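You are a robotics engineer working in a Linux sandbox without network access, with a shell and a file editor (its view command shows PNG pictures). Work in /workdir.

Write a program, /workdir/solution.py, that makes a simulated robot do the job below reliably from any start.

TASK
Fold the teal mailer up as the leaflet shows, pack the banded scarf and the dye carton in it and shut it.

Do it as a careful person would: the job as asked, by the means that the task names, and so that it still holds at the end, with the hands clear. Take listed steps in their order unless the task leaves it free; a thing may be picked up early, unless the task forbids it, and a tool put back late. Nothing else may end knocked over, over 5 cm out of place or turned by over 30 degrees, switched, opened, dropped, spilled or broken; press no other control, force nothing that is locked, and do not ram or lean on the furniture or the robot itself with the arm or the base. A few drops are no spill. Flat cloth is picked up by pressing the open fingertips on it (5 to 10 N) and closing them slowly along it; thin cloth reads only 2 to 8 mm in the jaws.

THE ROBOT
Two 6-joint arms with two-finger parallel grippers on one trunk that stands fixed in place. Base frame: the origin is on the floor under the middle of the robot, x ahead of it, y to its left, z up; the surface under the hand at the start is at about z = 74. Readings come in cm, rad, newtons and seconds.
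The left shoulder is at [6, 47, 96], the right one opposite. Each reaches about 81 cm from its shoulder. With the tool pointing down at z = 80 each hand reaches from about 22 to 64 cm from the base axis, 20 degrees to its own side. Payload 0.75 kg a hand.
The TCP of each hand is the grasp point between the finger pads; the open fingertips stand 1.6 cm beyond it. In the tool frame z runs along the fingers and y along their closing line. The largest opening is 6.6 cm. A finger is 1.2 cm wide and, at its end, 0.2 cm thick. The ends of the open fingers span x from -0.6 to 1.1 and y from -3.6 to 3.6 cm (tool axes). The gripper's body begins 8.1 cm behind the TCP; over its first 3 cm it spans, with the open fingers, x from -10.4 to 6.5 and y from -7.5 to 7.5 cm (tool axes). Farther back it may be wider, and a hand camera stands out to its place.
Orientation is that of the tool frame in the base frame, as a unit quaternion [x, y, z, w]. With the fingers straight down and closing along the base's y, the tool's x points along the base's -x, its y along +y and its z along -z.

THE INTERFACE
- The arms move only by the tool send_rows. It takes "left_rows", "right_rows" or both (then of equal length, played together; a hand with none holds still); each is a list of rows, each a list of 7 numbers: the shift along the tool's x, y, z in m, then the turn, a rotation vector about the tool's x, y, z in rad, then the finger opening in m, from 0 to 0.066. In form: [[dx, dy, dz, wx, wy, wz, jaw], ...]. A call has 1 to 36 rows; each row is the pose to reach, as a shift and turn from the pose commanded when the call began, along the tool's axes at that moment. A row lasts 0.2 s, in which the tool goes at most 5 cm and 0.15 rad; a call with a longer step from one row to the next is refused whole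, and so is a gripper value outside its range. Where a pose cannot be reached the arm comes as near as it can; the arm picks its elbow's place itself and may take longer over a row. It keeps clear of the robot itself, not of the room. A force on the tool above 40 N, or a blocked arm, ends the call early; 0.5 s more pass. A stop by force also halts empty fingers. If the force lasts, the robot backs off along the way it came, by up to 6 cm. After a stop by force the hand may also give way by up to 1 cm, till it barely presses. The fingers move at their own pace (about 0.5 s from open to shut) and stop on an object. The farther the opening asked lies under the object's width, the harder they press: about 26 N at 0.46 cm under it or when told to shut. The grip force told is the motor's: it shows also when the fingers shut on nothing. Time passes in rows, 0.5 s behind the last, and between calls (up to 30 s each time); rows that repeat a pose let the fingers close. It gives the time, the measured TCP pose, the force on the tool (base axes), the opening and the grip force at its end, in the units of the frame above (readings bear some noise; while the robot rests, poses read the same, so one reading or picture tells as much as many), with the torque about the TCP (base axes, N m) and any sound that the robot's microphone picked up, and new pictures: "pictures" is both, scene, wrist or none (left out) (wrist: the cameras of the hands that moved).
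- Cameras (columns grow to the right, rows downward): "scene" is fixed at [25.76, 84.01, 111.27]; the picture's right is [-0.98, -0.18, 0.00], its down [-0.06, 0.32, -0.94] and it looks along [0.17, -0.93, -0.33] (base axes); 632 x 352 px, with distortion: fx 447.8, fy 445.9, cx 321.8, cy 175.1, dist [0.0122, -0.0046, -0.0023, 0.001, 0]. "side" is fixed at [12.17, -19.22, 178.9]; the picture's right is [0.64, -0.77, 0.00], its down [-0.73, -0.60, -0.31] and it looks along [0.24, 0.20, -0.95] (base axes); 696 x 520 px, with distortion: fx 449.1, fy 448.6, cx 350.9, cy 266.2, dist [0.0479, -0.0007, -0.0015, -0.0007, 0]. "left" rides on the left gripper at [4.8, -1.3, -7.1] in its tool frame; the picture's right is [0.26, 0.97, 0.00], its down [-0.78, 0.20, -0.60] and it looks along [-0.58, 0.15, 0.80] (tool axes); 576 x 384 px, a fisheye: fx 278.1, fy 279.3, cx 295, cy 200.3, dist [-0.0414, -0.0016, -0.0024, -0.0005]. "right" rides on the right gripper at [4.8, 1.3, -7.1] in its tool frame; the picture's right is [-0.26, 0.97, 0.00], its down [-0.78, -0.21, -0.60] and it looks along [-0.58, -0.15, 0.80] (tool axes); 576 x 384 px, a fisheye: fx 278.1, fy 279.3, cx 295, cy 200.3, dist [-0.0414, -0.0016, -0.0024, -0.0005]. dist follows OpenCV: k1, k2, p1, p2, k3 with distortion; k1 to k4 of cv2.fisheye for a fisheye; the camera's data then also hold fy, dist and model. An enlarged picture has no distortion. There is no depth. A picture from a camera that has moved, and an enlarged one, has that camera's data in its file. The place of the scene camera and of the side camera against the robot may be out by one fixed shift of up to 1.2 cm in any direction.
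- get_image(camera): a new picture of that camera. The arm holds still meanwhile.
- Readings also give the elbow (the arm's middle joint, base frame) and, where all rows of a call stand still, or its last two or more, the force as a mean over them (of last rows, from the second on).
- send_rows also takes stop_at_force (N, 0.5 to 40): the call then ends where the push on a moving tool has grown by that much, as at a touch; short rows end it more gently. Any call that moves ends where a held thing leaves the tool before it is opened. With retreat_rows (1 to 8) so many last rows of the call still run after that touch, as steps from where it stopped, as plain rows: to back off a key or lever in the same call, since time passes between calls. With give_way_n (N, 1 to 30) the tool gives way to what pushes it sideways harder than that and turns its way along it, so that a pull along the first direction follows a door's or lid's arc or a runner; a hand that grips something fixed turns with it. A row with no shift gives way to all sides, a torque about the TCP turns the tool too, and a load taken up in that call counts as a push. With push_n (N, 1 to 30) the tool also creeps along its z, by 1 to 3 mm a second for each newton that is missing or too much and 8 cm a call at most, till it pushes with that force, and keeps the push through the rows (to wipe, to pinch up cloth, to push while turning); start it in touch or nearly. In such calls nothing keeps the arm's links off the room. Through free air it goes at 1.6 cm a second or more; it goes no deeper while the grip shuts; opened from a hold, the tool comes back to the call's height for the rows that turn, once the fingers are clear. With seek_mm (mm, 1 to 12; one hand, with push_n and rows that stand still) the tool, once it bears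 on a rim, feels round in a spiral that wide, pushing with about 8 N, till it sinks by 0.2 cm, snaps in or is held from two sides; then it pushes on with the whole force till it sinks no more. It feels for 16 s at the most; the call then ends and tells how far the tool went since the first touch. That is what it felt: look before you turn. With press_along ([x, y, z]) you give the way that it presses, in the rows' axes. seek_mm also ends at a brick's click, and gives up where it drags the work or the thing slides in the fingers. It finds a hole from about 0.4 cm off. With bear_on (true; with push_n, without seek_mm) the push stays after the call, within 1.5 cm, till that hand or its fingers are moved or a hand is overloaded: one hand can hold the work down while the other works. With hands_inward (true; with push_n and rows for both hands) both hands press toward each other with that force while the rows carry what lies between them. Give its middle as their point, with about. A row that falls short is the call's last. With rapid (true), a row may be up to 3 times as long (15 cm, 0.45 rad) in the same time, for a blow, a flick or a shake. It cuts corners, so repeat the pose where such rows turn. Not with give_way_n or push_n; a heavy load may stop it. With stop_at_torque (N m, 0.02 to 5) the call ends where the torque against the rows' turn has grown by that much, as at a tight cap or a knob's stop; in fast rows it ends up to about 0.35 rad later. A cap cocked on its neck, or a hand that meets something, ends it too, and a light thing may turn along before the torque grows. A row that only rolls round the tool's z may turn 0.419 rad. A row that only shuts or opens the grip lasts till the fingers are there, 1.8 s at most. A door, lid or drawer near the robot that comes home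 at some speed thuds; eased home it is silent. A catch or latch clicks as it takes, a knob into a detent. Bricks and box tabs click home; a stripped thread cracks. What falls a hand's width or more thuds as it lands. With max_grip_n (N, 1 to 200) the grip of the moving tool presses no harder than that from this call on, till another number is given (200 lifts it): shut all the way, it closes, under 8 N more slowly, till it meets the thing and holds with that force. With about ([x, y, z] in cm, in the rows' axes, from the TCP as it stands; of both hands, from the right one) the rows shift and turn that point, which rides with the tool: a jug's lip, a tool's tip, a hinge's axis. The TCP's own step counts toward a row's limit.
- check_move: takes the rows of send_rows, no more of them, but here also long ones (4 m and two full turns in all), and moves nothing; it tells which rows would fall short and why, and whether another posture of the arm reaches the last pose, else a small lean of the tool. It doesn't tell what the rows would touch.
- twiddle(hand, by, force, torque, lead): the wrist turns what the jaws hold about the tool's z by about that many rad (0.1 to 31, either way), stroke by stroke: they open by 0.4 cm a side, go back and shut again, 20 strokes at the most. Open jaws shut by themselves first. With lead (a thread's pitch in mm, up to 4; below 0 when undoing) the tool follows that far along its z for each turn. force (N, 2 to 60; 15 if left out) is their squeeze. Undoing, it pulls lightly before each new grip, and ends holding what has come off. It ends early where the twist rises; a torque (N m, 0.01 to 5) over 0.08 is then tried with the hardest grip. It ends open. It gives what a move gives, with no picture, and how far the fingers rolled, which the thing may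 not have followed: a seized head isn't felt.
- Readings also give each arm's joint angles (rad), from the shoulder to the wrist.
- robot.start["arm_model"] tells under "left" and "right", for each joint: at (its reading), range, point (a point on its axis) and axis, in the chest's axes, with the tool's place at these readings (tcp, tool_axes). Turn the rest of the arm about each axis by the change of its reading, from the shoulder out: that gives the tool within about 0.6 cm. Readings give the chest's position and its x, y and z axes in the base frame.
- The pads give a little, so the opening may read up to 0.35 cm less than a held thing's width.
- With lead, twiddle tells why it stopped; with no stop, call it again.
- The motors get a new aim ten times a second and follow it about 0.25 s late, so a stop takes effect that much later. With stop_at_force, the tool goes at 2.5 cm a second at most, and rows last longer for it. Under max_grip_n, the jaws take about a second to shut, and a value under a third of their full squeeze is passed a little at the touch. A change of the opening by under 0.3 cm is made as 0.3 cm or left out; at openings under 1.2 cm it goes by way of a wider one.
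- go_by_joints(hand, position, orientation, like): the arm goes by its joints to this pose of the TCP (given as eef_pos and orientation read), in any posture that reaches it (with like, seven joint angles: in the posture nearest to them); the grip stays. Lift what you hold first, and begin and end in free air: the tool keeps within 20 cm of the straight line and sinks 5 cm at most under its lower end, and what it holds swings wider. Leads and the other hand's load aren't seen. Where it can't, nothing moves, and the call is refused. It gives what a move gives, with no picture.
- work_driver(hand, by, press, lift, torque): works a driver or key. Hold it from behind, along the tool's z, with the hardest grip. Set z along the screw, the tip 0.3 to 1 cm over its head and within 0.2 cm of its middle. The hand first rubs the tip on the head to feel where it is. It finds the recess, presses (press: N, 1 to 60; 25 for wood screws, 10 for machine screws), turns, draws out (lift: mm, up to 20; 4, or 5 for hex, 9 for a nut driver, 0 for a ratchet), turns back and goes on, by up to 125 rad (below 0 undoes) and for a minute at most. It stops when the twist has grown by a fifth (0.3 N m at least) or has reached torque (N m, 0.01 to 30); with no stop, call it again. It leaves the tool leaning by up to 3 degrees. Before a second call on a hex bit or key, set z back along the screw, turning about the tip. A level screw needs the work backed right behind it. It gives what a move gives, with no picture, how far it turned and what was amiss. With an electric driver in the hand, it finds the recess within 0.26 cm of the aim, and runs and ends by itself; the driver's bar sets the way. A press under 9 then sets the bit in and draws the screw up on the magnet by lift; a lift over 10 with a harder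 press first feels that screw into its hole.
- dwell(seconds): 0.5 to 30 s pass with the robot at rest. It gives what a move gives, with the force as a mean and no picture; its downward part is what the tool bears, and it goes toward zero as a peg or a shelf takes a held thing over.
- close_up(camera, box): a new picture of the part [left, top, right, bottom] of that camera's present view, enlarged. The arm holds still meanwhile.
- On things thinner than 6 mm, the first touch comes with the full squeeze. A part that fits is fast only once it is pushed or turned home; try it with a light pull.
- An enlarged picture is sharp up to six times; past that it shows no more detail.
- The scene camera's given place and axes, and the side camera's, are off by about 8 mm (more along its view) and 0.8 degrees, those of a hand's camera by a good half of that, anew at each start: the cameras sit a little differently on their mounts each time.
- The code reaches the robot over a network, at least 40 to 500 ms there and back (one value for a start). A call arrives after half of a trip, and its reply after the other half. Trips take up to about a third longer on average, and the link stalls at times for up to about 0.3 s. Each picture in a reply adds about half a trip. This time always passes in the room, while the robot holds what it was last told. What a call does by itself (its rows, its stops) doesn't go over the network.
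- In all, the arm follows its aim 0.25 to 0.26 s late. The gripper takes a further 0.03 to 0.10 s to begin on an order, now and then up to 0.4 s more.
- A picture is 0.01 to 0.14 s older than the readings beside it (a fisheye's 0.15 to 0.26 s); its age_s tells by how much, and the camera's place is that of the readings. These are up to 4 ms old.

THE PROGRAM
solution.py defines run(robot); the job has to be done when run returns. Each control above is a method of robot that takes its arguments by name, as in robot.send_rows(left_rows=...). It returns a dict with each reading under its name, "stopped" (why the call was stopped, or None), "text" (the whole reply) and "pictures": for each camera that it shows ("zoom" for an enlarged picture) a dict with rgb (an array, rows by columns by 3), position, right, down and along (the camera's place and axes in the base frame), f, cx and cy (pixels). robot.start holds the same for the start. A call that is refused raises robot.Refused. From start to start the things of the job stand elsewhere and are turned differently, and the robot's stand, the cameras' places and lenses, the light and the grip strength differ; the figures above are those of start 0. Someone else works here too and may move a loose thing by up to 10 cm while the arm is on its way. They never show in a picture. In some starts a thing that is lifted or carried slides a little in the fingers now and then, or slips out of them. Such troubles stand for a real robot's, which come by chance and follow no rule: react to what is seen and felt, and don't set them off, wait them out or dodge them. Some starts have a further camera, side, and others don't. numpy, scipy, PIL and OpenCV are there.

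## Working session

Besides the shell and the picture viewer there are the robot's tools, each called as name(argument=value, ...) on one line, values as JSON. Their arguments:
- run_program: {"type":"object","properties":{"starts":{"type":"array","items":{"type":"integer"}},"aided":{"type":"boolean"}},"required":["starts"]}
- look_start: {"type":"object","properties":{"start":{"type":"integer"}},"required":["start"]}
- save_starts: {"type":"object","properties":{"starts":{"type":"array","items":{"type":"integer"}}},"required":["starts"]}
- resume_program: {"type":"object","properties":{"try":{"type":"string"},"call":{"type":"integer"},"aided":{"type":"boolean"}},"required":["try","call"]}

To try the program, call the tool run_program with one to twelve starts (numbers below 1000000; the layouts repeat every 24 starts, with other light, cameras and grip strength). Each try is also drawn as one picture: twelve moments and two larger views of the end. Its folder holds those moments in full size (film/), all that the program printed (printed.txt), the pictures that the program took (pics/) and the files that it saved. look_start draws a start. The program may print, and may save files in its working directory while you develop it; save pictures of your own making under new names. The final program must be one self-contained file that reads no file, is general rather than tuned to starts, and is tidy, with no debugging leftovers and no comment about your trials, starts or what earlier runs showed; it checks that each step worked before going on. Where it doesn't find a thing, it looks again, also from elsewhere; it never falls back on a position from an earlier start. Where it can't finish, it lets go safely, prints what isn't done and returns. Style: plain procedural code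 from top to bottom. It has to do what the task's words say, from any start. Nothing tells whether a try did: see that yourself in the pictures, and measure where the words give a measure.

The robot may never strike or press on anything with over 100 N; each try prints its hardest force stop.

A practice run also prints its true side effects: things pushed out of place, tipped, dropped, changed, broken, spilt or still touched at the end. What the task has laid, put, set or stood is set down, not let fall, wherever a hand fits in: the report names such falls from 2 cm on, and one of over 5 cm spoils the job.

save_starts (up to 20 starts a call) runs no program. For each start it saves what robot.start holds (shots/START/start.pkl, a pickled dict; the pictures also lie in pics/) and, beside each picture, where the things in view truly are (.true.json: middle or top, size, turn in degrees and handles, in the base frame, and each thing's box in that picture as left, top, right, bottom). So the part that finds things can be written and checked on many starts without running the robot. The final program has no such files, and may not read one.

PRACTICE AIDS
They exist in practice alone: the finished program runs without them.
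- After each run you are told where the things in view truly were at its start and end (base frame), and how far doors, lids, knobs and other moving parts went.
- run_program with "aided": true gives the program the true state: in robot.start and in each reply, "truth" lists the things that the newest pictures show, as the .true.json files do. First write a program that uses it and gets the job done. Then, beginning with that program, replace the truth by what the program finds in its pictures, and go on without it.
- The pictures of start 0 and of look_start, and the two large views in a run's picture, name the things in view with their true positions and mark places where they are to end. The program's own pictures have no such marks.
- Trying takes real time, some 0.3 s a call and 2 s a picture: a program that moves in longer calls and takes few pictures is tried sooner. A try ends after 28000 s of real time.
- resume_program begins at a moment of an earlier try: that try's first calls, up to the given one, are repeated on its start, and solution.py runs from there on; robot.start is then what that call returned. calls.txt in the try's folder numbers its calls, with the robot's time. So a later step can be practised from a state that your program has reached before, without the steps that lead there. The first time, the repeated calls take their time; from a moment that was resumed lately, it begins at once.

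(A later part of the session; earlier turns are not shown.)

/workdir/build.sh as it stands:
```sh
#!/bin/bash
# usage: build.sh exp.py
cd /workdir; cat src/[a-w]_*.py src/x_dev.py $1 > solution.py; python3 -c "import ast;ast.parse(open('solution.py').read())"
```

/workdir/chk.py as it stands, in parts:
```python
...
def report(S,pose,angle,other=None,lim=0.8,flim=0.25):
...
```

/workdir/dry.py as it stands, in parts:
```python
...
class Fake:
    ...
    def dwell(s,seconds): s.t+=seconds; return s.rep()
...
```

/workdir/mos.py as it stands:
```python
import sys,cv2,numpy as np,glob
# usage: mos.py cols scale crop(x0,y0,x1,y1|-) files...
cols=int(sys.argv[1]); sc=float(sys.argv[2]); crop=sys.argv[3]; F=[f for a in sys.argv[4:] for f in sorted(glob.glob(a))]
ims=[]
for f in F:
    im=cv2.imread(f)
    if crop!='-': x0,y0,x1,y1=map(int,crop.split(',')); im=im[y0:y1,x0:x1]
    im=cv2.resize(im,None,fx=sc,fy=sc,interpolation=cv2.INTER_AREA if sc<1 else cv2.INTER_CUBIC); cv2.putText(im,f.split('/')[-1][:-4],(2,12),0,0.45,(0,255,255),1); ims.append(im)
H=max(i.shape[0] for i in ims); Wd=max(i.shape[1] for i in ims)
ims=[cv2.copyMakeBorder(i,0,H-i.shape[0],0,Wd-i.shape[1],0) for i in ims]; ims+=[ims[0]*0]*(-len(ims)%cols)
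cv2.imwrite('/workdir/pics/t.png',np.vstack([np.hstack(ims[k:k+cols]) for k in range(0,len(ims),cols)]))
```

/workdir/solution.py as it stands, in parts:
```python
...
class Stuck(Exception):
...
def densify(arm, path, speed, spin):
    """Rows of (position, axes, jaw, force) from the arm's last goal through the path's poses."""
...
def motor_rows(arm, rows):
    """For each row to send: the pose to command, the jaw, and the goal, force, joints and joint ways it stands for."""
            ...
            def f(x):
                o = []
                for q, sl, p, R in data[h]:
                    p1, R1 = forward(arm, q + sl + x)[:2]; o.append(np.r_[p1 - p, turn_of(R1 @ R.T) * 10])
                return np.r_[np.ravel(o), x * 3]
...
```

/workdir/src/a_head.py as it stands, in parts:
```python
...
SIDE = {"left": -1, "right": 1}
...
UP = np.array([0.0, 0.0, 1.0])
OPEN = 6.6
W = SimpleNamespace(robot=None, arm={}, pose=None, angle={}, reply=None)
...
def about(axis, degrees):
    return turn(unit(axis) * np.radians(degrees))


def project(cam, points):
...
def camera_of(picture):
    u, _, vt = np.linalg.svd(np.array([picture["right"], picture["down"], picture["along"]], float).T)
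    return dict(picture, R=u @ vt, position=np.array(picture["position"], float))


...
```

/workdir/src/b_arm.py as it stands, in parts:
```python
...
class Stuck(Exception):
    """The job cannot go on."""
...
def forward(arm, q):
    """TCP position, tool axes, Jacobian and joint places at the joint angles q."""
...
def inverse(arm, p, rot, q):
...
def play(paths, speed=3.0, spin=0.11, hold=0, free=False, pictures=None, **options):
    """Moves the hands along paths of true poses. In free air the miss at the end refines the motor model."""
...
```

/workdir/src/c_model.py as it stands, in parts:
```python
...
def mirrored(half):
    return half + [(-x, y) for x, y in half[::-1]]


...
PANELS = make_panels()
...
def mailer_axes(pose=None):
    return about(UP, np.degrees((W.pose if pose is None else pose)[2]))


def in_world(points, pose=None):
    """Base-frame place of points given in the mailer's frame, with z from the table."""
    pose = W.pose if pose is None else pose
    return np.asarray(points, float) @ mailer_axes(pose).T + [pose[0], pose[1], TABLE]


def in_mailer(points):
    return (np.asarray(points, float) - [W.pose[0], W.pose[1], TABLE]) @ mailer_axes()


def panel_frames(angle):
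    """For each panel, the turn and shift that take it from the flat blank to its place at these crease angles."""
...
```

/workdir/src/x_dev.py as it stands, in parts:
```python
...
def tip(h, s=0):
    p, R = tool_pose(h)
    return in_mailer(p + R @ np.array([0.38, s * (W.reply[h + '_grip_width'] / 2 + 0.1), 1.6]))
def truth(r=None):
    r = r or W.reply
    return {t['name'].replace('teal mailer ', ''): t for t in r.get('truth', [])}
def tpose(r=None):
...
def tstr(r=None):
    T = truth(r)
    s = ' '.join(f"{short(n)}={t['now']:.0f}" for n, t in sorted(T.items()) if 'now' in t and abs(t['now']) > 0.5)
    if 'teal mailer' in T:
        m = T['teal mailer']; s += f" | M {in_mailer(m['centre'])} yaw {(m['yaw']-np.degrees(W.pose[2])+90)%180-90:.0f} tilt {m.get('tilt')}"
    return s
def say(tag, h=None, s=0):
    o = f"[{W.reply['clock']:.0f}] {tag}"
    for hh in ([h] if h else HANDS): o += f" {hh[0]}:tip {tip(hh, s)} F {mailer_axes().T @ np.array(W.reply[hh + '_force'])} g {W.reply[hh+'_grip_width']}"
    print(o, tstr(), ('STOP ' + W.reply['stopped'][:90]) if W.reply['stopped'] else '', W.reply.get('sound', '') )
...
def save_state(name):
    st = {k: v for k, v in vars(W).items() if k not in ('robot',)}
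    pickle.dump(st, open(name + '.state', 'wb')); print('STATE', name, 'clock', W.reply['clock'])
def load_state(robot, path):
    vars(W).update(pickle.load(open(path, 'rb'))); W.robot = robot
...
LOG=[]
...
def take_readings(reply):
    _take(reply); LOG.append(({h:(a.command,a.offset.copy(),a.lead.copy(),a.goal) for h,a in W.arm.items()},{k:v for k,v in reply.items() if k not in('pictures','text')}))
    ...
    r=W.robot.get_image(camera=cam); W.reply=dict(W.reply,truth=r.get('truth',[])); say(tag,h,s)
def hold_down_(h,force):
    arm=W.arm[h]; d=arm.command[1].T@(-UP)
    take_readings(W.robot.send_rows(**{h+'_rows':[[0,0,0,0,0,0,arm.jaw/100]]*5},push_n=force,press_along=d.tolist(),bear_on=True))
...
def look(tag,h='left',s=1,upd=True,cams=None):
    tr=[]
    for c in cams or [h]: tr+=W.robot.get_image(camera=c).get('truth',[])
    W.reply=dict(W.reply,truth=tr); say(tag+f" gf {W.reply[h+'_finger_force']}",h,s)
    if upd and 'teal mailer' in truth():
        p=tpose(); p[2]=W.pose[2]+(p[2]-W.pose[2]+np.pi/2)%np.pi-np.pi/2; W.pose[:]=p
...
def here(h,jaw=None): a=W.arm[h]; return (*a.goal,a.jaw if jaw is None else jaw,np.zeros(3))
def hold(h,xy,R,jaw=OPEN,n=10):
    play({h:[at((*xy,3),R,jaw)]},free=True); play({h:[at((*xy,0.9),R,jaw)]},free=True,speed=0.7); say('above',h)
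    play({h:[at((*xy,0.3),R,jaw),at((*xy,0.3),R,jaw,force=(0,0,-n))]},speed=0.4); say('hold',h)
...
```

```bash
cd /workdir && cat dry.py && cat >> src/b_arm.py <<'E'
def posture(arm, p, rot):
    """Joint angles for a pose, with the elbow up and the wrist bent downward."""
    for twist, roll in ((0, 0), (0, 2), (0, -2), (1.2, -2), (-1.2, 2), (1.2, 1), (-1.2, -1)):
        q, miss = inverse(arm, p, rot, [arm.q[0], 0.2, 1.6, twist, 1.0, roll])
        if miss < 0.05 and q[4] > 0.1:
            return q
    return None


def flight(hand, *poses):
    """A path through the poses on which the fingertips go straight and the wrist's joints turn evenly."""
    arm, path = W.arm[hand], []
    (p0, r0), jaw0 = arm.goal, arm.jaw
    q = q0 = inverse(arm, p0, r0, arm.q + arm.offset)[0]
    for p1, r1, jaw1, force in poses:
        q1 = posture(arm, p1, r1)
        if q1 is None:
            raise Stuck("a pose is out of the arm's reach")
        steps = int(np.abs(q1 - q0)[3:].max() / 0.3) + 1
        for t in np.arange(1, steps) / steps:
            q = np.r_[q[:3], (q0 + (q1 - q0) * t)[3:]]
            for _ in range(8):
                p, rot, jac, _ = forward(arm, q)
                q[:3] += np.linalg.solve(jac[:3, :3].T @ jac[:3, :3] + 30 * np.eye(3), jac[:3, :3].T @ (p0 + (p1 - p0) * t - p))
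            path.append((*forward(arm, q)[:2], jaw0 + (jaw1 - jaw0) * t, np.zeros(3)))
        path.append((p1, r1, jaw1, force))
        p0, q0, q, jaw0 = p1, q1, q1, jaw1
    return path


def fly(**poses):
    """Moves hands through free air, each through its list of poses."""
    play({hand: flight(hand, *stops) for hand, stops in poses.items()}, speed=4.0, spin=0.13, free=True)


E
cat > src/f_fold.py <<'E'
# ---------------------------------------------------------------- poses in the mailer's frame

def leaning(azimuth, tilt, housing):
    """Tool axes: the fingers point toward azimuth, tilted from straight down; the housing faces its own azimuth."""
    a = np.radians(azimuth)
    return about([np.sin(a), -np.cos(a), 0], tilt) @ about(UP, housing) @ np.diag([-1.0, 1, -1])


def spot(point, lean, jaw, finger=0, force=(0, 0, 0), side="left"):
    """The pose with a fingertip (finger 0: the middle of both) at point. For the right side it is mirrored."""
    rot = leaning(*lean)
    p = np.asarray(point, float) - rot @ [0.38, finger * (jaw / 2 + 0.1), 1.6]
    flip = np.array([-SIDE[side], 1, 1])
    axes = mailer_axes()
    return in_world(p * flip), axes @ (rot * flip[:, None] * flip[[1, 0, 2]]), jaw, axes @ (np.array(force) * flip)


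def on_flap(name, angle, along, radius, lean, jaw, finger=0, push=0, bear=0, gap=0.1, side="left"):
    """A fingertip on the outer face of a flap folded to angle: it pushes the flap on, and bears toward its crease."""
    _, point, direction, _ = PANELS[name]
    angles = {key: W.angle.get(key.replace("left", side), 0) for key in PANELS}
    rot, shift = panel_frames({**angles, name: angle})[name]
    out = np.cross(UP, [*direction, 0])
    flat = np.array([*point, -gap]) + radius * out + along * np.abs([*direction, 0])
    return spot(rot @ flat + shift, lean, jaw, finger, rot @ (push * UP - bear * out), side)


def lifted(hand, height, jaw=None):
    arm = W.arm[hand]
    return arm.goal[0] + height * UP, arm.goal[1], arm.jaw if jaw is None else jaw, np.zeros(3)


def hold(hand, place, lean, jaw=0.0, force=10, side="left"):
    """Presses the mailer on the table with the fingertips."""
    fly(**{hand: [spot((*place, 9), lean, jaw, side=side), spot((*place, 2.5), lean, jaw, side=side)]})
    play({hand: [spot((*place, 0.9), lean, jaw, side=side)]}, speed=0.7, free=True)
    play({hand: [spot((*place, 0.4), lean, jaw, side=side),
                 spot((*place, 0.4), lean, jaw, force=(0, 0, -force), side=side)]}, speed=0.4)


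def let_go(hand, height=9):
    play({hand: [lifted(hand, 0), lifted(hand, 1)]}, speed=1)
    play({hand: [lifted(hand, height - 1)]}, free=True)


def drag(hand, pose):
    """Slides the mailer to a pose under the hand that presses on it."""
    arm, path, start = W.arm[hand], [], W.pose.copy()
    p, rot = in_mailer(arm.goal[0]), mailer_axes().T @ arm.goal[1]
    for t in np.linspace(0, 1, 7)[1:]:
        W.pose = start + (np.array(pose) - start) * t
        path.append((in_world(p), mailer_axes() @ rot, arm.jaw, arm.force))
    play({hand: path}, speed=1.0, spin=0.06)


def catch_edge(hand, name, along, radius, lean, finger, side="left"):
    """Sets an open finger on the table beside a flat flap and brings it against the flap's edge."""
    def beside(gap, height, down=0, bear=0):
        p, rot, jaw, force = on_flap(name, 0, along, radius + gap, lean, 6.0, finger, bear=bear, gap=-height, side=side)
        return p, rot, jaw, force - down * UP
    fly(**{hand: [beside(0.8, 8), beside(0.8, 3)]})
    play({hand: [beside(0.8, 0.8)]}, speed=0.7, free=True)
    play({hand: [beside(0.8, 0), beside(0.8, 0, 4)]}, speed=0.4)
    play({hand: [beside(0, 0, 4, 4)]}, speed=0.2)
    return beside(0, 0, 0, 4)


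E
cat > exp/e16.py <<'E'
def see(tag,h='left',s=0,upd=True):
    look(tag,h,s,upd=upd,cams=['scene','side'])
    for n,t in truth().items():
        if 'now' in t:
            k=n.replace(' wall top',' top').replace(' wall','').replace('lid wing','wing').replace('lid tuck','tuck').replace('tuck flap','tuck')
            if k in PANELS: W.angle[k]=t['now']
            else: print('??',n)
def back1():
    h='left'
    hold('right',(5.5,-2.5),(152,25,152),OPEN)
    L=(0,12,90)
    c=catch_edge(h,'left wing',18.2,5.3,L,1)
    play({h:[c]+[on_flap('left wing',a,18.2,5.3,L,6.0,1,bear=4,gap=0) for a in (10,20,30)]},speed=0.5)
    play({h:[on_flap('left wing',30,18.2,5.7,L,6.0,1,gap=0),on_flap('left wing',26,18.2,6.6,L,6.0,1,gap=0)]},speed=1); see('wing')
    L=(0,57,90)
    fly(left=[spot((-15.2,18.15,1.7),L,OPEN,1)])
    play({h:[spot((-14.6,18.15,0.6),L,OPEN,1)]},free=True,speed=0.6)
    play({h:[spot((-14.6,18.15,0.12),L,OPEN,1,(0,0,-1.5)),spot((-12,18.15,0.12),L,OPEN,1,(0,0,-1.5)),spot((-8.8,17.65,0.3),L,OPEN,1)]},speed=0.7)
    P=[(10,-7.3,11.5,(0,65,79)),(25,-7,10,(-5,77,60)),(45,-7,8.5,(-11,79,35)),(70,-7,7,(-13,79,14)),(85,-7,6.2,(-14,76,7)),(100,-7,5.6,(-14,73,0))]
    play({h:[on_flap('back',a,x,r,l,OPEN,1) for a,x,r,l in P]},speed=1.5,hold=5); see('up',upd=False)
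    play({h:[on_flap('back',a,-7,5.6,l,OPEN,1) for a,l in ((70,(-13,79,14)),(42,(-11,79,35)))]+[on_flap('back',42,-18,5.8,(-11,79,35),OPEN,1)]},speed=1.5); see('back1')
    fly(left=[spot((-20,0,12),(0,45,35),OPEN,1)])
    let_go('right')
def front1():
    h='left'
    hold('right',(7.5,0.5),(180,30,-90))
    drag('right',W.pose+[38-W.pose[0],0,0]); see('dragged','right')
    L=(90,9,0)
    c=catch_edge(h,'front',-6,6.2,L,-1); say(f"bite gf {W.reply[h+'_finger_force']}",h,-1)
    P=[(10,6.2,4),(20,6.2,4),(35,6.2,3),(50,6.15,2),(65,5.9,0),(80,5.5,0),(100,5.3,0)]
    for part in (P[:3],P[3:]):
        play({h:[c]*(len(part)==3)+[on_flap('front',a,-6,r,L,6.0,-1,bear=b,gap=0) for a,r,b in part]},speed=0.7,hold=2); see('f',s=-1,upd=False)
    play({h:[on_flap('front',70,-6,6.0,L,6.0,-1),on_flap('front',40,-6,7.0,L,6.0,-1),spot((-6,-11.5,8),L,6.0,-1)]},speed=1.5); see('front1')
    let_go('right')
def front2():
    h='left'
    hold('right',(18,0),(-150,27,30),OPEN,12); see('held','right')
    a0=W.angle['front']; L=(90,20,0)
    fly(left=[on_flap('front',a0-8,0,7.2,L,6.0,-1)])
    P=[(a0,6.3,0,0),(65,5.9,1,0),(85,5.4,2,1),(105,5.3,3,3),(125,5.3,3,3),(140,5.3,3,2),(153,5.3,3,2)]
    for part in (P[:4],P[4:]):
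        play({h:[on_flap('front',a,0,r,L,6.0,-1,n,b) for a,r,n,b in part]},speed=1,hold=2); see('f',s=-1,upd=False)
    robot=W.robot; robot.dwell(seconds=4)
    play({h:[on_flap('front',a,0,5.5,L,6.0,-1) for a in (150,130,110,90,75)]+[spot((0,-8,9),L,6.0,-1)]},speed=1.5); see('front2')
    fly(left=[spot((-18,-5,12),(0,45,35),OPEN,1)])
def back2():
    h='left'; a0=W.angle['back']; L=(-11,79,35)
    fly(left=[on_flap('back',a0-8,-19,5.8,L,OPEN,1)])
    play({h:[on_flap('back',a0-8,-7.3,5.6,L,OPEN,1)]},speed=2)
    P=[(70,(-25,76,5),1,1),(90,(-40,70,-28),2,3),(110,(-60,60,-58),3,4),(130,(-63,60,-60),3,3),(152,(-68,58,-62),3,2)]
    for part in (P[:3],P[3:]):
        play({h:[on_flap('back',a,-7.3,5.4,l,OPEN,1,n,b) for a,l,n,b in part]},speed=1,hold=2); see('b',s=1,upd=False)
    W.robot.dwell(seconds=4)
    play({h:[on_flap('back',a,-7.3,5.5,l,OPEN,1) for a,l,n,b in P[::-1]]+[on_flap('back',70,-19,5.6,P[0][1],OPEN,1)]},speed=1.5); see('back2')
def run(robot):
  try:
    load_state(robot,'/workdir/runs/023_start7/cal.state'); take_readings(robot.start)
    back1(); save_state('back1'); front1(); save_state('front1'); front2(); save_state('front2'); back2(); save_state('back2')
  finally: pickle.dump((robot.start,LOG),open('log.pkl','wb'))
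E
python3 - <<'E'
import re
s=open('/workdir/src/x_dev.py').read()
a=s.index('def hold(h,xy'); s=s[:a]
s=s.replace("def hold_down_","def _unused")
open('/workdir/src/x_dev.py','w').write(s)
E
grep -o '"name": "[^"]*"' -h shots/*/pics/*.true.json | sort | uniq -c
```

```text
import sys, pickle, json, glob, numpy as np, types
from scipy.spatial.transform import Rotation
src=open('/workdir/solution.py').read(); S=types.ModuleType('S'); exec(compile(src,'solution.py','exec'),S.__dict__)
class Fake:
    class Refused(Exception): pass
    def __init__(s,i):
        s.start=pickle.load(open(f'/workdir/shots/{i}/start.pkl','rb')); th={}
        for f in glob.glob(f'/workdir/shots/{i}/pics/*.true.json'):
            for t in json.load(open(f))['things']: th[t['name']]=t
        s.start['truth']=list(th.values()); s.arm={h:S.make_arm(s.start,h) for h in S.HANDS}; s.t=0; s.log=[]
    def rep(s):
        r={'stopped':None,'clock':s.t,'pictures':s.start['pictures'],'text':''}
        for h,a in s.arm.items():
            p,R=S.forward(a,a.q)[:2]; r.update({h+'_eef_pos':p.tolist(),h+'_orientation':Rotation.from_matrix(R).as_quat().tolist(),h+'_joint angles':np.insert(a.q,2,0).tolist(),h+'_force':[0,0,0],h+'_grip_width':a.jaw,h+'_finger_force':0})
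        return r
    def go_by_joints(s,hand,position,orientation,like=None):
        a=s.arm[hand]; a.command=(np.array(position,float),Rotation.from_quat(orientation).as_matrix()); a.q=S.inverse(a,*a.command,a.q if like is None else np.array(like)[S.JOINTS])[0]; return s.rep()
    def send_rows(s,**k):
        worst=''
        for h,a in s.arm.items():
            if h+'_rows' not in k: continue
            p0,R0=a.command; m5=9; dq=0
            for r in k[h+'_rows']:
                a.command=(p0+R0@np.array(r[:3])*100,R0@S.turn(np.array(r[3:6]))); q,e=S.inverse(a,*a.command,a.q); a.jaw=r[6]*100
                dq=max(dq,abs(q-a.q).max()); a.q=q; m5=min(m5,abs(q[4]))
            if VERB or dq>0.35 or m5<0.2: print(f'    {h} q',np.degrees(a.q).round(),'min q5',round(np.degrees(m5)),'max dq',round(np.degrees(dq)))
            n=len(k[h+'_rows'])
        s.t+=n*0.2+0.7; return s.rep()
    def close_up(s,**k): return {'pictures':{'zoom':{'rgb':np.zeros((2,2,3),'u1')}}}
    def get_image(s,**k): return s.rep()
    def dwell(s,seconds): s.t+=seconds; return s.rep()
VERB='-v' in sys.argv
if __name__=='__main__':
    import os; os.makedirs('/tmp/dry',exist_ok=True); os.chdir('/tmp/dry')
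    S.fit_flat=lambda c,pose,**k:(S.nudged(c,np.zeros(6)),0,np.eye(6)); S.DRY=True
    S.FRICTION*=0; S.BACKLASH*=0
    if not VERB: S.say=lambda *a,**k:None
    S.run(Fake(int(sys.argv[1])))
     96 "name": "banded scarf"
     96 "name": "dye carton"
     72 "name": "goods board"
     96 "name": "teal mailer back wall"
     92 "name": "teal mailer front wall"
     96 "name": "teal mailer inside"
     92 "name": "teal mailer left back ear"
     84 "name": "teal mailer left front ear"
     40 "name": "teal mailer left inner wall"
     20 "name": "teal mailer left lid wing"
     96 "name": "teal mailer left outer wall"
     88 "name": "teal mailer left wall top"
     56 "name": "teal mailer lid"
     80 "name": "teal mailer right back ear"
     80 "name": "teal mailer right front ear"
     60 "name": "teal mailer right inner wall"
     16 "name": "teal mailer right lid wing"
     96 "name": "teal mailer right outer wall"
     80 "name": "teal mailer right wall top"
      4 "name": "teal mailer tuck flap"
     96 "name": "teal mailer"
```

```bash
cd /workdir && cat > dry.py <<'E'
"""dry run of solution.py: python3 dry.py STATE [x y yaw]; prints IK trouble and clearances of free moves"""
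import sys, pickle, numpy as np, types, os, traceback
from scipy.spatial.transform import Rotation
import chk
src=open('/workdir/solution.py').read(); S=types.ModuleType('S'); exec(compile(src,'solution.py','exec'),S.__dict__)
W=S.W
class Fake:
    class Refused(Exception): pass
    t=0
    def rep(s):
        r={'stopped':None,'clock':s.t,'pictures':{},'text':''}
        for h,a in W.arm.items():
            p,R=S.forward(a,a.q)[:2]; r.update({h+'_eef_pos':p.tolist(),h+'_orientation':Rotation.from_matrix(R).as_quat().tolist(),h+'_joint angles':np.insert(a.q,2,0).tolist(),h+'_force':[0,0,0],h+'_grip_width':a.jaw,h+'_finger_force':0})
        return r
    start=property(rep)
    def get_image(s,**k): return s.rep()
    def dwell(s,seconds): s.t+=seconds; return s.rep()
F=Fake()
def play(paths,speed=3.0,spin=0.11,hold=0,free=False,**k):
    where=' '.join(f'{f.name}:{f.lineno}' for f in traceback.extract_stack()[:-1] if f.filename=='solution.py' and f.name not in('run','fly'))
    plans={}
    for h,p in paths.items():
        try: plans[h]=S.motor_rows(W.arm[h],S.densify(W.arm[h],p,speed,spin))
        except S.Stuck: print(where,h,'UNREACHABLE'); raise
    n=max(map(len,plans.values())); F.t+=(n+hold)*0.2+0.8; worst={}
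    for i in range(n):
        for h,rows in plans.items():
            a=W.arm[h]; a.command,a.jaw,a.goal,a.force,q,a.way=rows[min(i,len(rows)-1)]; dq=np.degrees(abs(q-a.offset-a.q).max()); a.q=q-a.offset; qd=np.degrees(q)
            for key,v in (('dq',-dq if dq>22 else None),('q5',qd[4] if not 14<qd[4]<118 else None),('q6',-abs(qd[5]) if abs(qd[5])>166 else None),('q4',-abs(qd[3]) if abs(qd[3])>166 else None)):
                if v is not None: worst[h[0]+' '+key]=min(v,worst.get(h[0]+' '+key,999))
        if i%2 and i<n-1: continue
        for h in plans:
            a=W.arm[h]; o=W.arm['left' if h=='right' else 'right']
            for it in filter(None,chk.report(S,(*a.goal,a.jaw),W.angle,(*o.goal,o.jaw),lim=1.0,flim=0.2).split(', ')):
                key,v=it.split()
                if free or 'HAND' in key or 'bench' in key or 'table' in key: worst[h[0]+' '+key]=min(float(v),worst.get(h[0]+' '+key,99))
    if worst: print(where,'::',', '.join(f'{k} {v:.1f}' for k,v in worst.items()))
    W.reply=F.rep(); return W.reply
S.play=play; S.see=S.say=S.look=S.save_state=lambda *a,**k:None
_load=S.load_state
def load(robot,path):
    _load(robot,path); S.DRY=True
    if len(sys.argv)>2:
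        W.pose=np.array([float(sys.argv[1]),float(sys.argv[2]),np.radians(float(sys.argv[3]))])
S.load_state=load
os.makedirs('/tmp/dry',exist_ok=True); os.chdir('/tmp/dry')
try: S.run(F)
except S.Stuck: traceback.print_exc(limit=-5)
print('time',round(F.t))
E
python3 - <<'E'
s=open('/workdir/exp/e16.py').read()
s=s.replace("see('wing')","W.angle['left wing']=6; see('wing')").replace("see('back1')","W.angle['back']=50; see('back1')").replace("see('front1')","W.angle['front']=50; see('front1')").replace("see('front2')","W.angle['front']=87; see('front2')").replace("see('back2')","W.angle['back']=87; see('back2')")
s=s.replace("    for n,t in truth().items():\n","    for n,t in truth().items() if upd else ():\n")
open('/workdir/exp/e16.py','w').write(s)
E
./build.sh exp/e16.py; python3 dry.py; python3 dry.py 33 20 -90
```

```text
back1:623 :: l rail/table 0.9
front1:631 catch_edge:494 :: l rail/bench 1.3
front1:631 catch_edge:495 :: l rail/bench 1.1
front1:631 catch_edge:496 :: l rail/bench 1.3
front1:634 :: l rail/bench 1.8
front1:634 :: l HAND 3.4
front1:635 :: l HAND 3.6
front2:639 hold:467 :: r HAND 3.1
back2:651 :: l rail/table 0.9
time 119
back1:612 hold:467 :: r HAND 0.2
back1:612 hold:468 :: r HAND 0.1
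back1:612 hold:469 :: r HAND 0.0
back1:614 catch_edge:493 :: l HAND 0.1
back1:623 :: l rail/table 0.9
front1:631 catch_edge:494 :: l rail/bench 1.8
front1:631 catch_edge:495 :: l rail/bench 1.7
front1:631 catch_edge:496 :: l rail/bench 1.9
front1:634 :: l rail/bench 2.4
front1:634 :: l HAND 3.4
front1:635 :: l HAND 3.6
front2:639 hold:467 :: r HAND 3.1
back2:651 :: l rail/table 0.9
time 119
```

resume_program(try="023_start7", call=9, aided=true)

```text
start 7: the program ran to its end; ended at 154 s after 74 calls; force stops 0; side effects: order box right inner is still touched; picture: runs/025_start7/film.png
truly, at the start (base frame, cm): teal mailer middle [35.8, 9.8, 74.1], turned -86.0 degrees; banded scarf middle [40.0, -25.9, 75.8], turned 88.0 degrees; teal mailer inside top [36.2, 9.9, 74.3], turned -86.0 degrees; dye carton middle [49.9, -26.9, 75.8], turned 79.0 degrees; teal mailer left outer wall middle [34.9, 22.3, 74.1], turned to -0.0 degrees (shut 90.0, open 0.0); teal mailer left back ear middle [43.6, 21.9, 74.1], turned to 0.0 degrees (shut 90.0, open 0.0); teal mailer back wall middle [44.6, 10.5, 74.1], turned to -0.0 degrees (shut 90.0, open 0.0); teal mailer left wall top middle [34.6, 25.8, 74.1], turned to 0.0 degrees (shut 90.0, open 0.0); teal mailer left front ear middle [26.3, 20.6, 74.1], turned to -0.0 degrees (shut 90.0, open 0.0); teal mailer front wall middle [27.1, 9.2, 74.1], turned to 0.0 degrees (shut 90.0, open 0.0); teal mailer left inner wall middle [34.4, 29.2, 74.1], turned to 0.0 degrees (shut 90.0, open 0.0); teal mailer left lid wing middle [52.5, 21.6, 74.1], turned to 0.0 degrees (shut 90.0, open 0.0); teal mailer lid middle [53.2, 11.1, 74.1], turned to -0.0 degrees (shut 90.0, open 0.0); goods board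 middle [45.0, -26.4, 74.4], turned 84.0 degrees; teal mailer right back ear middle [45.3, -1.0, 74.1], turned to 0.0 degrees (shut 90.0, open 0.0); teal mailer right outer wall middle [36.7, -2.6, 74.1], turned to -0.0 degrees (shut 90.0, open 0.0)
truly, at the end (base frame, cm): teal mailer middle [37.8, 9.8, 74.2], turned -97.0 degrees; banded scarf middle [40.0, -25.9, 75.8], turned 88.0 degrees; teal mailer inside top [38.2, 9.8, 74.3], turned -97.0 degrees; dye carton middle [49.9, -26.9, 75.8], turned 79.0 degrees; teal mailer right inner wall middle [35.5, -9.4, 74.1], turned to 0.7 degrees (shut 90.0, open 0.0); teal mailer right wall top middle [35.9, -6.0, 74.1], turned to -0.6 degrees (shut 90.0, open 0.0); teal mailer right outer wall middle [36.4, -2.6, 74.1], turned to -0.0 degrees (shut 90.0, open 0.0); teal mailer left inner wall middle [40.1, 29.1, 74.2], turned to -0.0 degrees (shut 90.0, open 0.0); teal mailer right back ear middle [45.1, -2.6, 74.2], turned to 0.0 degrees (shut 90.0, open 0.0); teal mailer left wall top middle [39.7, 25.7, 74.2], turned to -0.0 degrees (shut 90.0, open 0.0); teal mailer right front ear middle [27.9, -0.5, 74.2], turned to 0.0 degrees (shut 90.0, open 0.0); teal mailer left back ear middle [47.8, 20.2, 74.2], turned to 0.0 degrees (shut 90.0, open 0.0); teal mailer left outer wall middle [39.3, 22.3, 74.2], turned to 0.1 degrees (shut 90.0, open 0.0); teal mailer left lid wing middle [56.4, 18.2, 74.2], turned to 0.6 degrees (shut 90.0, open 0.0); teal mailer right lid wing middle [54.0, -2.7, 74.2], turned to 0.0 degrees (shut 90.0, open 0.0); goods board middle [45.0, -26.4, 74.4], turned 84.0 degrees
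truly, parts that move: teal mailer left outer wall turns from 90 (shut) to 0 (open) degrees: -0 at the start, -0 to 0.5 on the way, 0.1 at the end; teal mailer left back ear turns from 90 (shut) to 0 (open) degrees: 0 at the start, 0 to 0 on the way, 0 at the end; teal mailer back wall turns from 90 (shut) to 0 (open) degrees: -0 at the start, -0 to 0.1 on the way, -0 at the end; teal mailer left wall top turns from 90 (shut) to 0 (open) degrees: 0 at the start, 0 to 0 on the way, -0 at the end; teal mailer left front ear turns from 90 (shut) to 0 (open) degrees: -0 at the start, -0 to -0 on the way, 0 at the end; teal mailer front wall turns from 90 (shut) to 0 (open) degrees: 0 at the start, 0 to 0.3 on the way, 0.3 at the end; teal mailer left inner wall turns from 90 (shut) to 0 (open) degrees: 0 at the start, 0 to 0 on the way, -0 at the end; teal mailer left lid wing turns from 90 (shut) to 0 (open) degrees: 0 at the start, -0.3 to 0.6 on the way, 0.6 at the end
[44] wing gf 0.0 l:tip [-11.08  18.23   3.34] F [ 8.06 13.83 -5.  ] g 6.01  | M [-0.18  0.21  0.1 ] yaw -0 tilt 0  
[56] up gf 0.1 l:tip [-7.62  1.76  6.36] F [ 1.37  6.72 -9.3 ] g 6.6  | M [0.41 1.58 0.1 ] yaw -10 tilt 0  
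[61] back1 gf 0.0 l:tip [-17.92   7.66   6.11] F [ 1.26  7.93 -8.6 ] g 6.6  | M [0.41 1.58 0.1 ] yaw -10 tilt 0  
STATE back1 clock 66.3
[76] dragged gf 25.7 r:tip [7.5  0.28 0.33] F [11.94 -9.52 23.1 ] g 0.0  | M [ 0.04 -0.4   0.1 ] yaw 0 tilt 0  
[84] bite gf 2.0 l:tip [ -6.15 -12.16  -0.12] F [ -5.85 -10.62   8.6 ] g 6.04  | M [0.  0.  0.1] yaw 0 tilt 0  
[87] f gf 0.1 l:tip [ -5.97 -10.67   3.65] F [ 0.8  -0.82 -6.4 ] g 6.01  | M [-0.01  0.1   0.1 ] yaw -1 tilt 0  
[91] f gf 0.0 l:tip [-5.98 -5.06  5.36] F [-6.03 -8.13  1.3 ] g 6.01  | M [-0.01  0.1   0.1 ] yaw -1 tilt 0  
[94] front1 gf 0.0 l:tip [-5.92 -8.48  8.43] F [-1.07 -0.32 -7.5 ] g 6.01  | M [-0.01  0.1   0.1 ] yaw -1 tilt 0  
STATE front1 clock 98.0
[112] held gf 1.9 r:tip [18.    0.18  0.56] F [ 2.66 -0.39 29.4 ] g 6.45  | M [-0.11  0.09  0.2 ] yaw -0 tilt 0  
[118] f gf 0.1 l:tip [-1.69 -4.02  6.44] F [-9.06 -6.82  0.5 ] g 6.01  | M [0.  0.  0.2] yaw -0 tilt 0  
[120] f gf 0.0 l:tip [-1.5  -1.01  3.54] F [-6.86 -8.37  3.4 ] g 6.01  | M [0.  0.  0.2] yaw -0 tilt 0  
[129] front2 gf 0.1 l:tip [-0.65 -4.46 12.3 ] F [-1.   -0.02 -6.8 ] g 6.01  | M [0.  0.  0.2] yaw -0 tilt 0  
STATE front2 clock 132.2
[141] b gf 0.1 l:tip [-8.86  3.81  4.85] F [ -3.54 -15.93   4.8 ] g 6.6 llw=1 riw=1 | M [0.  0.  0.2] yaw -0 tilt 0  
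[143] b gf 0.0 l:tip [-9.14  0.58  2.68] F [ 4.52 16.15 -5.6 ] g 6.6 riw=1 rwt=-1 | M [0.  0.  0.2] yaw -0 tilt 0  
[154] back2 gf 0.1 l:tip [-20.76   5.28   8.  ] F [  1.56 -13.11   4.7 ] g 6.6 llw=1 riw=1 rwt=-1 | M [0.  0.  0.2] yaw -0 tilt 0  
STATE back2 clock 153.9
```

```bash
cd /workdir && grep -n "^\(3[0-9]\|4[0-5]\) " runs/025_start7/calls.txt | tr '\n' ';' ; cat > exp/e17.py <<'E'
def see(tag,h='left',s=0,upd=True,cams=('scene','side')):
    look(tag,h,s,upd=upd,cams=list(cams))
def st(h,s):
    t=tip(h,s); return f"({t[1]:.2f},{t[2]:.2f} gf{W.reply[h+'_finger_force']:.1f})"
def trial(L,bear,down,over,speed,steps,pushn=None):
    h='left'; r=6.2; f=-1; o=''
    def B(gap,height,d=0,b=0):
        p,rot,jaw,force=on_flap('front',0,-6,r+gap,L,6.0,f,bear=b,gap=-height); return p,rot,jaw,force-d*UP
    fly(left=[B(0.8,2.5)]); play({h:[B(0.8,0.8)]},speed=0.7,free=True)
    play({h:[B(0.8,0),B(0.8,0,down)]},speed=0.4); o+=st(h,f)
    play({h:[B(-over,0,down,bear)]},speed=0.2); o+=st(h,f)
    play({h:[B(-over,0,0,bear)]},speed=0.2); o+=st(h,f)+' |'
    for a in steps:
        play({h:[on_flap('front',a,-6,r-over,L,6.0,f,bear=bear,gap=0)]},speed=speed,pictures='wrist' if a==steps[-1] else None); o+=st(h,f)
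    print(L[1],bear,down,over,speed,o,tstr())
    play({h:[on_flap('front',a,-6,r+0.3,L,6.0,f,gap=0),on_flap('front',a,-6,r+1,L,6.0,f,gap=0)]},speed=0.7,pictures='wrist'); print('      rest',tstr())
    p=tpose(); p[2]=W.pose[2]+(p[2]-W.pose[2]+np.pi/2)%np.pi-np.pi/2; W.pose[:]=p
def run(robot):
  try:
    load_state(robot,'/workdir/runs/025_start7/back1.state'); take_readings(robot.start); W.angle={}
    hold('right',(7.5,0.5),(180,30,-90))
    drag('right',np.array([39.5,10,-np.pi/2])); see('dragged','right'); save_state('d')
    for a in [((90,9,0),4,4,0,0.5,(3,6,9,12)),((90,9,0),8,4,0,0.5,(3,6,9,12)),((90,9,0),4,4,0.3,0.5,(3,6,9,12)),((90,18,0),4,4,0,0.5,(3,6,9,12)),((90,18,0),8,4,0,0.5,(3,6,9,12)),((90,9,0),8,2,0,0.5,(12,))]:
        trial(*a)
  finally: pickle.dump((robot.start,LOG),open('log.pkl','wb'))
E
./build.sh exp/e17.py; grep " 66.3 s" runs/025_start7/calls.txt
```

```text
30:30 63.4 s send_rows;31:31 65.1 s send_rows;32:32 66.3 s send_rows;33:33 70.9 s send_rows;34:34 72.3 s send_rows;35:35 74.2 s send_rows;36:36 76.0 s send_rows;37:37 76.2 s get_image;38:38 76.5 s get_image;39:39 79.9 s send_rows;40:40 81.5 s send_rows;41:41 83.0 s send_rows;42:42 84.5 s send_rows;43:43 87.4 s send_rows;44:44 87.6 s get_image;45:45 87.8 s get_image;32 66.3 s send_rows
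```

resume_program(try="025_start7", call=32, aided=true)

```text
start 7: the program ran to its end; ended at 146 s after 63 calls; force stops 0; side effects: order box is still touched; picture: runs/026_start7/film.png
truly, at the start (base frame, cm): teal mailer middle [35.8, 9.8, 74.1], turned -86.0 degrees; banded scarf middle [40.0, -25.9, 75.8], turned 88.0 degrees; teal mailer inside top [36.2, 9.9, 74.3], turned -86.0 degrees; dye carton middle [49.9, -26.9, 75.8], turned 79.0 degrees; teal mailer left outer wall middle [34.9, 22.3, 74.1], turned to -0.0 degrees (shut 90.0, open 0.0); teal mailer left back ear middle [43.6, 21.9, 74.1], turned to 0.0 degrees (shut 90.0, open 0.0); teal mailer back wall middle [44.6, 10.5, 74.1], turned to -0.0 degrees (shut 90.0, open 0.0); teal mailer left wall top middle [34.6, 25.8, 74.1], turned to 0.0 degrees (shut 90.0, open 0.0); teal mailer left front ear middle [26.3, 20.6, 74.1], turned to -0.0 degrees (shut 90.0, open 0.0); teal mailer front wall middle [27.1, 9.2, 74.1], turned to 0.0 degrees (shut 90.0, open 0.0); teal mailer left inner wall middle [34.4, 29.2, 74.1], turned to 0.0 degrees (shut 90.0, open 0.0); teal mailer left lid wing middle [52.5, 21.6, 74.1], turned to 0.0 degrees (shut 90.0, open 0.0); teal mailer lid middle [53.2, 11.1, 74.1], turned to -0.0 degrees (shut 90.0, open 0.0); goods board middle [45.0, -26.4, 74.4], turned 84.0 degrees; teal mailer right back ear middle [45.3, -1.0, 74.1], turned to 0.0 degrees (shut 90.0, open 0.0); teal mailer right outer wall middle [36.7, -2.6, 74.1], turned to -0.0 degrees (shut 90.0, open 0.0)
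truly, at the end (base frame, cm): teal mailer middle [40.6, 10.2, 74.1], turned -102.0 degrees; banded scarf middle [40.0, -25.9, 75.8], turned 88.0 degrees; teal mailer inside top [41.0, 10.1, 74.3], turned -102.0 degrees; dye carton middle [49.9, -26.9, 75.8], turned 79.0 degrees; teal mailer right outer wall middle [38.0, -2.1, 74.2], turned to 0.1 degrees (shut 90.0, open 0.0); teal mailer front wall middle [32.1, 12.0, 74.2], turned to 1.0 degrees (shut 90.0, open 0.0); teal mailer left front ear middle [34.6, 23.2, 74.2], turned to 0.0 degrees (shut 90.0, open 0.0); teal mailer right wall top middle [37.3, -5.5, 74.2], turned to -0.0 degrees (shut 90.0, open 0.0); teal mailer right back ear middle [46.7, -2.9, 74.2], turned to 0.2 degrees (shut 90.0, open 0.0); teal mailer right front ear middle [29.8, 0.7, 74.2], turned to 0.0 degrees (shut 90.0, open 0.0); teal mailer right inner wall middle [36.6, -8.8, 74.2], turned to -0.0 degrees (shut 90.0, open 0.0); teal mailer back wall middle [49.3, 8.3, 74.1], turned to 0.0 degrees (shut 90.0, open 0.0); teal mailer left outer wall middle [43.2, 22.4, 74.2], turned to 0.1 degrees (shut 90.0, open 0.0); teal mailer left wall top middle [44.0, 25.8, 74.2], turned to -0.0 degrees (shut 90.0, open 0.0); teal mailer right lid wing middle [55.6, -3.8, 74.2], turned to 0.1 degrees (shut 90.0, open 0.0); teal mailer left inner wall middle [44.7, 29.1, 74.2], turned to -0.0 degrees (shut 90.0, open 0.0)
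truly, parts that move: teal mailer left outer wall turns from 90 (shut) to 0 (open) degrees: -0 at the start, -0 to 0.5 on the way, 0.1 at the end; teal mailer left back ear turns from 90 (shut) to 0 (open) degrees: 0 at the start, 0 to 0 on the way, 0 at the end; teal mailer back wall turns from 90 (shut) to 0 (open) degrees: -0 at the start, -0 to 0.1 on the way, 0 at the end; teal mailer left wall top turns from 90 (shut) to 0 (open) degrees: 0 at the start, -0.1 to 0 on the way, -0 at the end; teal mailer left front ear turns from 90 (shut) to 0 (open) degrees: -0 at the start, -0 to -0 on the way, 0 at the end; teal mailer front wall turns from 90 (shut) to 0 (open) degrees: 0 at the start, 0 to 12.2 on the way, 1 at the end; teal mailer left inner wall turns from 90 (shut) to 0 (open) degrees: 0 at the start, 0 to 0 on the way, -0 at the end; teal mailer left lid wing turns from 90 (shut) to 0 (open) degrees: 0 at the start, -0.3 to 0 on the way, 0 at the end
[76] dragged gf 26.7 r:tip [ 6.99 -0.87  0.4 ] F [ 13.5 -18.7  27.5] g 0.0  | M [-0.3 -1.   0.1] yaw -5 tilt 0  
STATE d clock 75.9
9 4 4 0 0.5 (-12.89,-0.15 gf0.1)(-12.14,-0.14 gf1.8)(-11.76,-0.13 gf1.1) |(-11.41,0.57 gf0.0)(-11.16,0.94 gf0.1)(-11.16,1.19 gf0.1)(-11.19,1.47 gf0.2) fw=1 | M [-0.12  0.19  0.1 ] yaw -0 tilt 0
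      rest fw=1 | M [-0.12  0.29  0.1 ] yaw -0 tilt 0
9 8 4 0 0.5 (-12.69,-0.15 gf0.0)(-11.54,-0.06 gf2.0)(-11.23,-0.01 gf1.4) |(-10.73,0.81 gf0.0)(-10.59,1.17 gf0.1)(-10.51,1.50 gf0.0)(-10.66,1.68 gf0.0) fw=1 | M [-0.05  0.6   0.1 ] yaw -2 tilt 0
      rest fw=1 | M [-0.05  0.6   0.1 ] yaw -2 tilt 0
9 4 4 0.3 0.5 (-12.69,-0.10 gf0.1)(-11.81,-0.11 gf3.0)(-11.65,-0.07 gf2.1) |(-11.53,0.04 gf2.6)(-11.07,0.82 gf0.0)(-10.97,1.07 gf0.0)(-10.93,1.36 gf0.0) fw=1 | M [0.05 0.41 0.1 ] yaw -1 tilt 0
      rest fw=1 | M [0.05 0.41 0.1 ] yaw -1 tilt 0
18 4 4 0 0.5 (-12.80,-0.08 gf0.1)(-12.37,-0.12 gf2.8)(-11.81,-0.09 gf2.8) |(-11.80,0.26 gf2.0)(-11.44,0.88 gf0.2)(-11.44,1.20 gf0.0)(-11.32,1.51 gf0.1) fw=1 | M [-0.02  0.1   0.1 ] yaw -0 tilt 0
      rest fw=1 | M [-0.02  0.1   0.1 ] yaw -0 tilt 0
18 8 4 0 0.5 (-12.54,-0.09 gf0.0)(-11.75,-0.04 gf3.0)(-11.46,-0.04 gf2.3) |(-11.37,0.36 gf2.5)(-11.36,0.54 gf2.1)(-11.24,0.89 gf1.7)(-11.24,1.24 gf1.9) fw=12 | M [-0.05  0.3   0.2 ] yaw -1 tilt 0
      rest  | M [-0.05  0.3   0.1 ] yaw -1 tilt 0
9 8 2 0 0.5 (-12.60,-0.07 gf0.1)(-11.46,-0.00 gf2.4)(-11.22,0.07 gf2.9) |(-10.47,1.60 gf0.0) fw=1 | M [0.03 0.41 0.1 ] yaw -2 tilt 0
      rest fw=1 | M [0.03 0.41 0.1 ] yaw -2 tilt 0
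```

```bash
cd /workdir && cat > exp/e18.py <<'E'
def st(h,s):
    t=tip(h,s); return f"({t[1]:.2f},{t[2]:.2f} gf{W.reply[h+'_finger_force']:.1f})"
def wz(name,h,s,j=6.0,rad=40):
    c=dict(camera_of(W.cams[h]),position=W.arm[h].mount[0],R=W.arm[h].mount[1]); u=project(c,np.array([0.6,s*j/2,1.6]))
    r=W.robot.close_up(camera=h,box=[float(u[0]-rad*1.5),float(u[1]-rad),float(u[0]+rad*1.5),float(u[1]+rad)]); cv2.imwrite('z_'+name+'.png',r['pictures']['zoom']['rgb'][:,:,::-1])
    T=truth(r); return str(T.get('front wall',{}).get('now'))
def run(robot):
  try:
    load_state(robot,'/workdir/runs/026_start7/d.state'); take_readings(robot.start); W.angle={}
    h='left'; r=6.2; f=-1
    for n,(L,bear) in enumerate((((90,9,0),5),((90,25,0),5))):
        def B(gap,height,d=0,b=0):
            p,rot,jaw,force=on_flap('front',0,-3,r+gap,L,6.0,f,bear=b,gap=-height); return p,rot,jaw,force-d*UP
        fly(left=[B(0.8,2.5)]); play({h:[B(0.8,0.8)]},speed=0.7,free=True)
        play({h:[B(0.8,0),B(0.8,0,4)]},speed=0.4); print(st(h,f),wz(f'{n}0',h,f))
        play({h:[B(0,0,4,bear)]},speed=0.2); print(st(h,f),wz(f'{n}1',h,f))
        for k,z in enumerate((0,0.15,0.3,0.6)):
            play({h:[B(0,z,0,bear)]},speed=0.2); print(z,st(h,f),wz(f'{n}{k+2}',h,f))
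        play({h:[B(1,1)]},speed=0.7,pictures='wrist')
        p=tpose(); p[2]=W.pose[2]+(p[2]-W.pose[2]+np.pi/2)%np.pi-np.pi/2; W.pose[:]=p
  finally: pickle.dump((robot.start,LOG),open('log.pkl','wb'))
E
./build.sh exp/e18.py; grep -A1 -B2 " 75.9 s" runs/026_start7/calls.txt
```

```text
34 72.2 s send_rows
35 74.0 s send_rows
36 75.9 s send_rows
37 76.1 s get_image
```

resume_program(try="026_start7", call=36, aided=true)

```text
start 7: the program ran to its end; ended at 102 s after 30 calls; force stops 0; side effects: order box is still touched; picture: runs/027_start7/film.png
truly, at the start (base frame, cm): teal mailer middle [35.8, 9.8, 74.1], turned -86.0 degrees; banded scarf middle [40.0, -25.9, 75.8], turned 88.0 degrees; teal mailer inside top [36.2, 9.9, 74.3], turned -86.0 degrees; dye carton middle [49.9, -26.9, 75.8], turned 79.0 degrees; teal mailer left outer wall middle [34.9, 22.3, 74.1], turned to -0.0 degrees (shut 90.0, open 0.0); teal mailer left back ear middle [43.6, 21.9, 74.1], turned to 0.0 degrees (shut 90.0, open 0.0); teal mailer back wall middle [44.6, 10.5, 74.1], turned to -0.0 degrees (shut 90.0, open 0.0); teal mailer left wall top middle [34.6, 25.8, 74.1], turned to 0.0 degrees (shut 90.0, open 0.0); teal mailer left front ear middle [26.3, 20.6, 74.1], turned to -0.0 degrees (shut 90.0, open 0.0); teal mailer front wall middle [27.1, 9.2, 74.1], turned to 0.0 degrees (shut 90.0, open 0.0); teal mailer left inner wall middle [34.4, 29.2, 74.1], turned to 0.0 degrees (shut 90.0, open 0.0); teal mailer left lid wing middle [52.5, 21.6, 74.1], turned to 0.0 degrees (shut 90.0, open 0.0); teal mailer lid middle [53.2, 11.1, 74.1], turned to -0.0 degrees (shut 90.0, open 0.0); goods board middle [45.0, -26.4, 74.4], turned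 84.0 degrees; teal mailer right back ear middle [45.3, -1.0, 74.1], turned to 0.0 degrees (shut 90.0, open 0.0); teal mailer right outer wall middle [36.7, -2.6, 74.1], turned to -0.0 degrees (shut 90.0, open 0.0)
truly, at the end (base frame, cm): teal mailer middle [38.9, 10.4, 74.1], turned -95.0 degrees; banded scarf middle [40.0, -25.9, 75.8], turned 88.0 degrees; teal mailer inside top [39.3, 10.4, 74.3], turned -95.0 degrees; dye carton middle [49.9, -26.9, 75.8], turned 79.0 degrees; teal mailer right outer wall middle [37.8, -2.1, 74.2], turned to 0.0 degrees (shut 90.0, open 0.0); teal mailer right wall top middle [37.5, -5.5, 74.2], turned to -0.0 degrees (shut 90.0, open 0.0); teal mailer front wall middle [30.2, 11.2, 74.2], turned to 1.3 degrees (shut 90.0, open 0.0); teal mailer right back ear middle [46.5, -1.8, 74.2], turned to 0.2 degrees (shut 90.0, open 0.0); teal mailer right front ear middle [29.3, -0.3, 74.2], turned to 0.0 degrees (shut 90.0, open 0.0); teal mailer right inner wall middle [37.2, -8.9, 74.2], turned to -0.0 degrees (shut 90.0, open 0.0); teal mailer back wall middle [47.7, 9.6, 74.1], turned to 0.0 degrees (shut 90.0, open 0.0); teal mailer left front ear middle [31.3, 22.6, 74.2], turned to 0.0 degrees (shut 90.0, open 0.0); teal mailer left outer wall middle [40.0, 22.8, 74.2], turned to 0.1 degrees (shut 90.0, open 0.0); teal mailer right lid wing middle [55.4, -1.6, 74.2], turned to 0.1 degrees (shut 90.0, open 0.0); teal mailer left wall top middle [40.4, 26.3, 74.2], turned to -0.1 degrees (shut 90.0, open 0.0); teal mailer lid middle [56.3, 8.8, 74.2], turned to -0.0 degrees (shut 90.0, open 0.0)
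truly, parts that move: teal mailer left outer wall turns from 90 (shut) to 0 (open) degrees: -0 at the start, -0 to 0.3 on the way, 0.1 at the end; teal mailer left back ear turns from 90 (shut) to 0 (open) degrees: 0 at the start, 0 to 0 on the way, 0 at the end; teal mailer back wall turns from 90 (shut) to 0 (open) degrees: -0 at the start, -0 to -0 on the way, 0 at the end; teal mailer left wall top turns from 90 (shut) to 0 (open) degrees: 0 at the start, -0.1 to 0 on the way, -0.1 at the end; teal mailer left front ear turns from 90 (shut) to 0 (open) degrees: -0 at the start, -0 to -0 on the way, 0 at the end; teal mailer front wall turns from 90 (shut) to 0 (open) degrees: 0 at the start, 0 to 1.9 on the way, 1.3 at the end; teal mailer left inner wall turns from 90 (shut) to 0 (open) degrees: 0 at the start, 0 to 0 on the way, -0 at the end; teal mailer left lid wing turns from 90 (shut) to 0 (open) degrees: 0 at the start, 0 to 0 on the way, 0 at the end
(-12.89,-0.14 gf0.0) 0.2
(-11.73,-0.16 gf1.0) 0.2
0 (-11.60,-0.11 gf2.0) 0.4
0.15 (-11.52,0.09 gf1.5) 1.4
0.3 (-11.01,0.68 gf0.1) 1.3
0.6 (-10.91,0.99 gf0.0) 1.3
(-12.66,2.51 gf0.1) 1.3
(-11.35,3.06 gf0.1) 1.3
0 (-11.00,3.26 gf0.1) 1.3
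0.15 (-10.70,4.38 gf0.1) 1.3
0.3 (-10.72,4.55 gf0.1) 1.3
0.6 (-10.59,5.05 gf0.0) 1.3
```

```bash
cd /workdir && python3 mos.py 4 0.7 - runs/027_start7/z_0{0,1,3,5}.png runs/027_start7/z_1{0,1,3,5}.png
```

```text
(no output)
```

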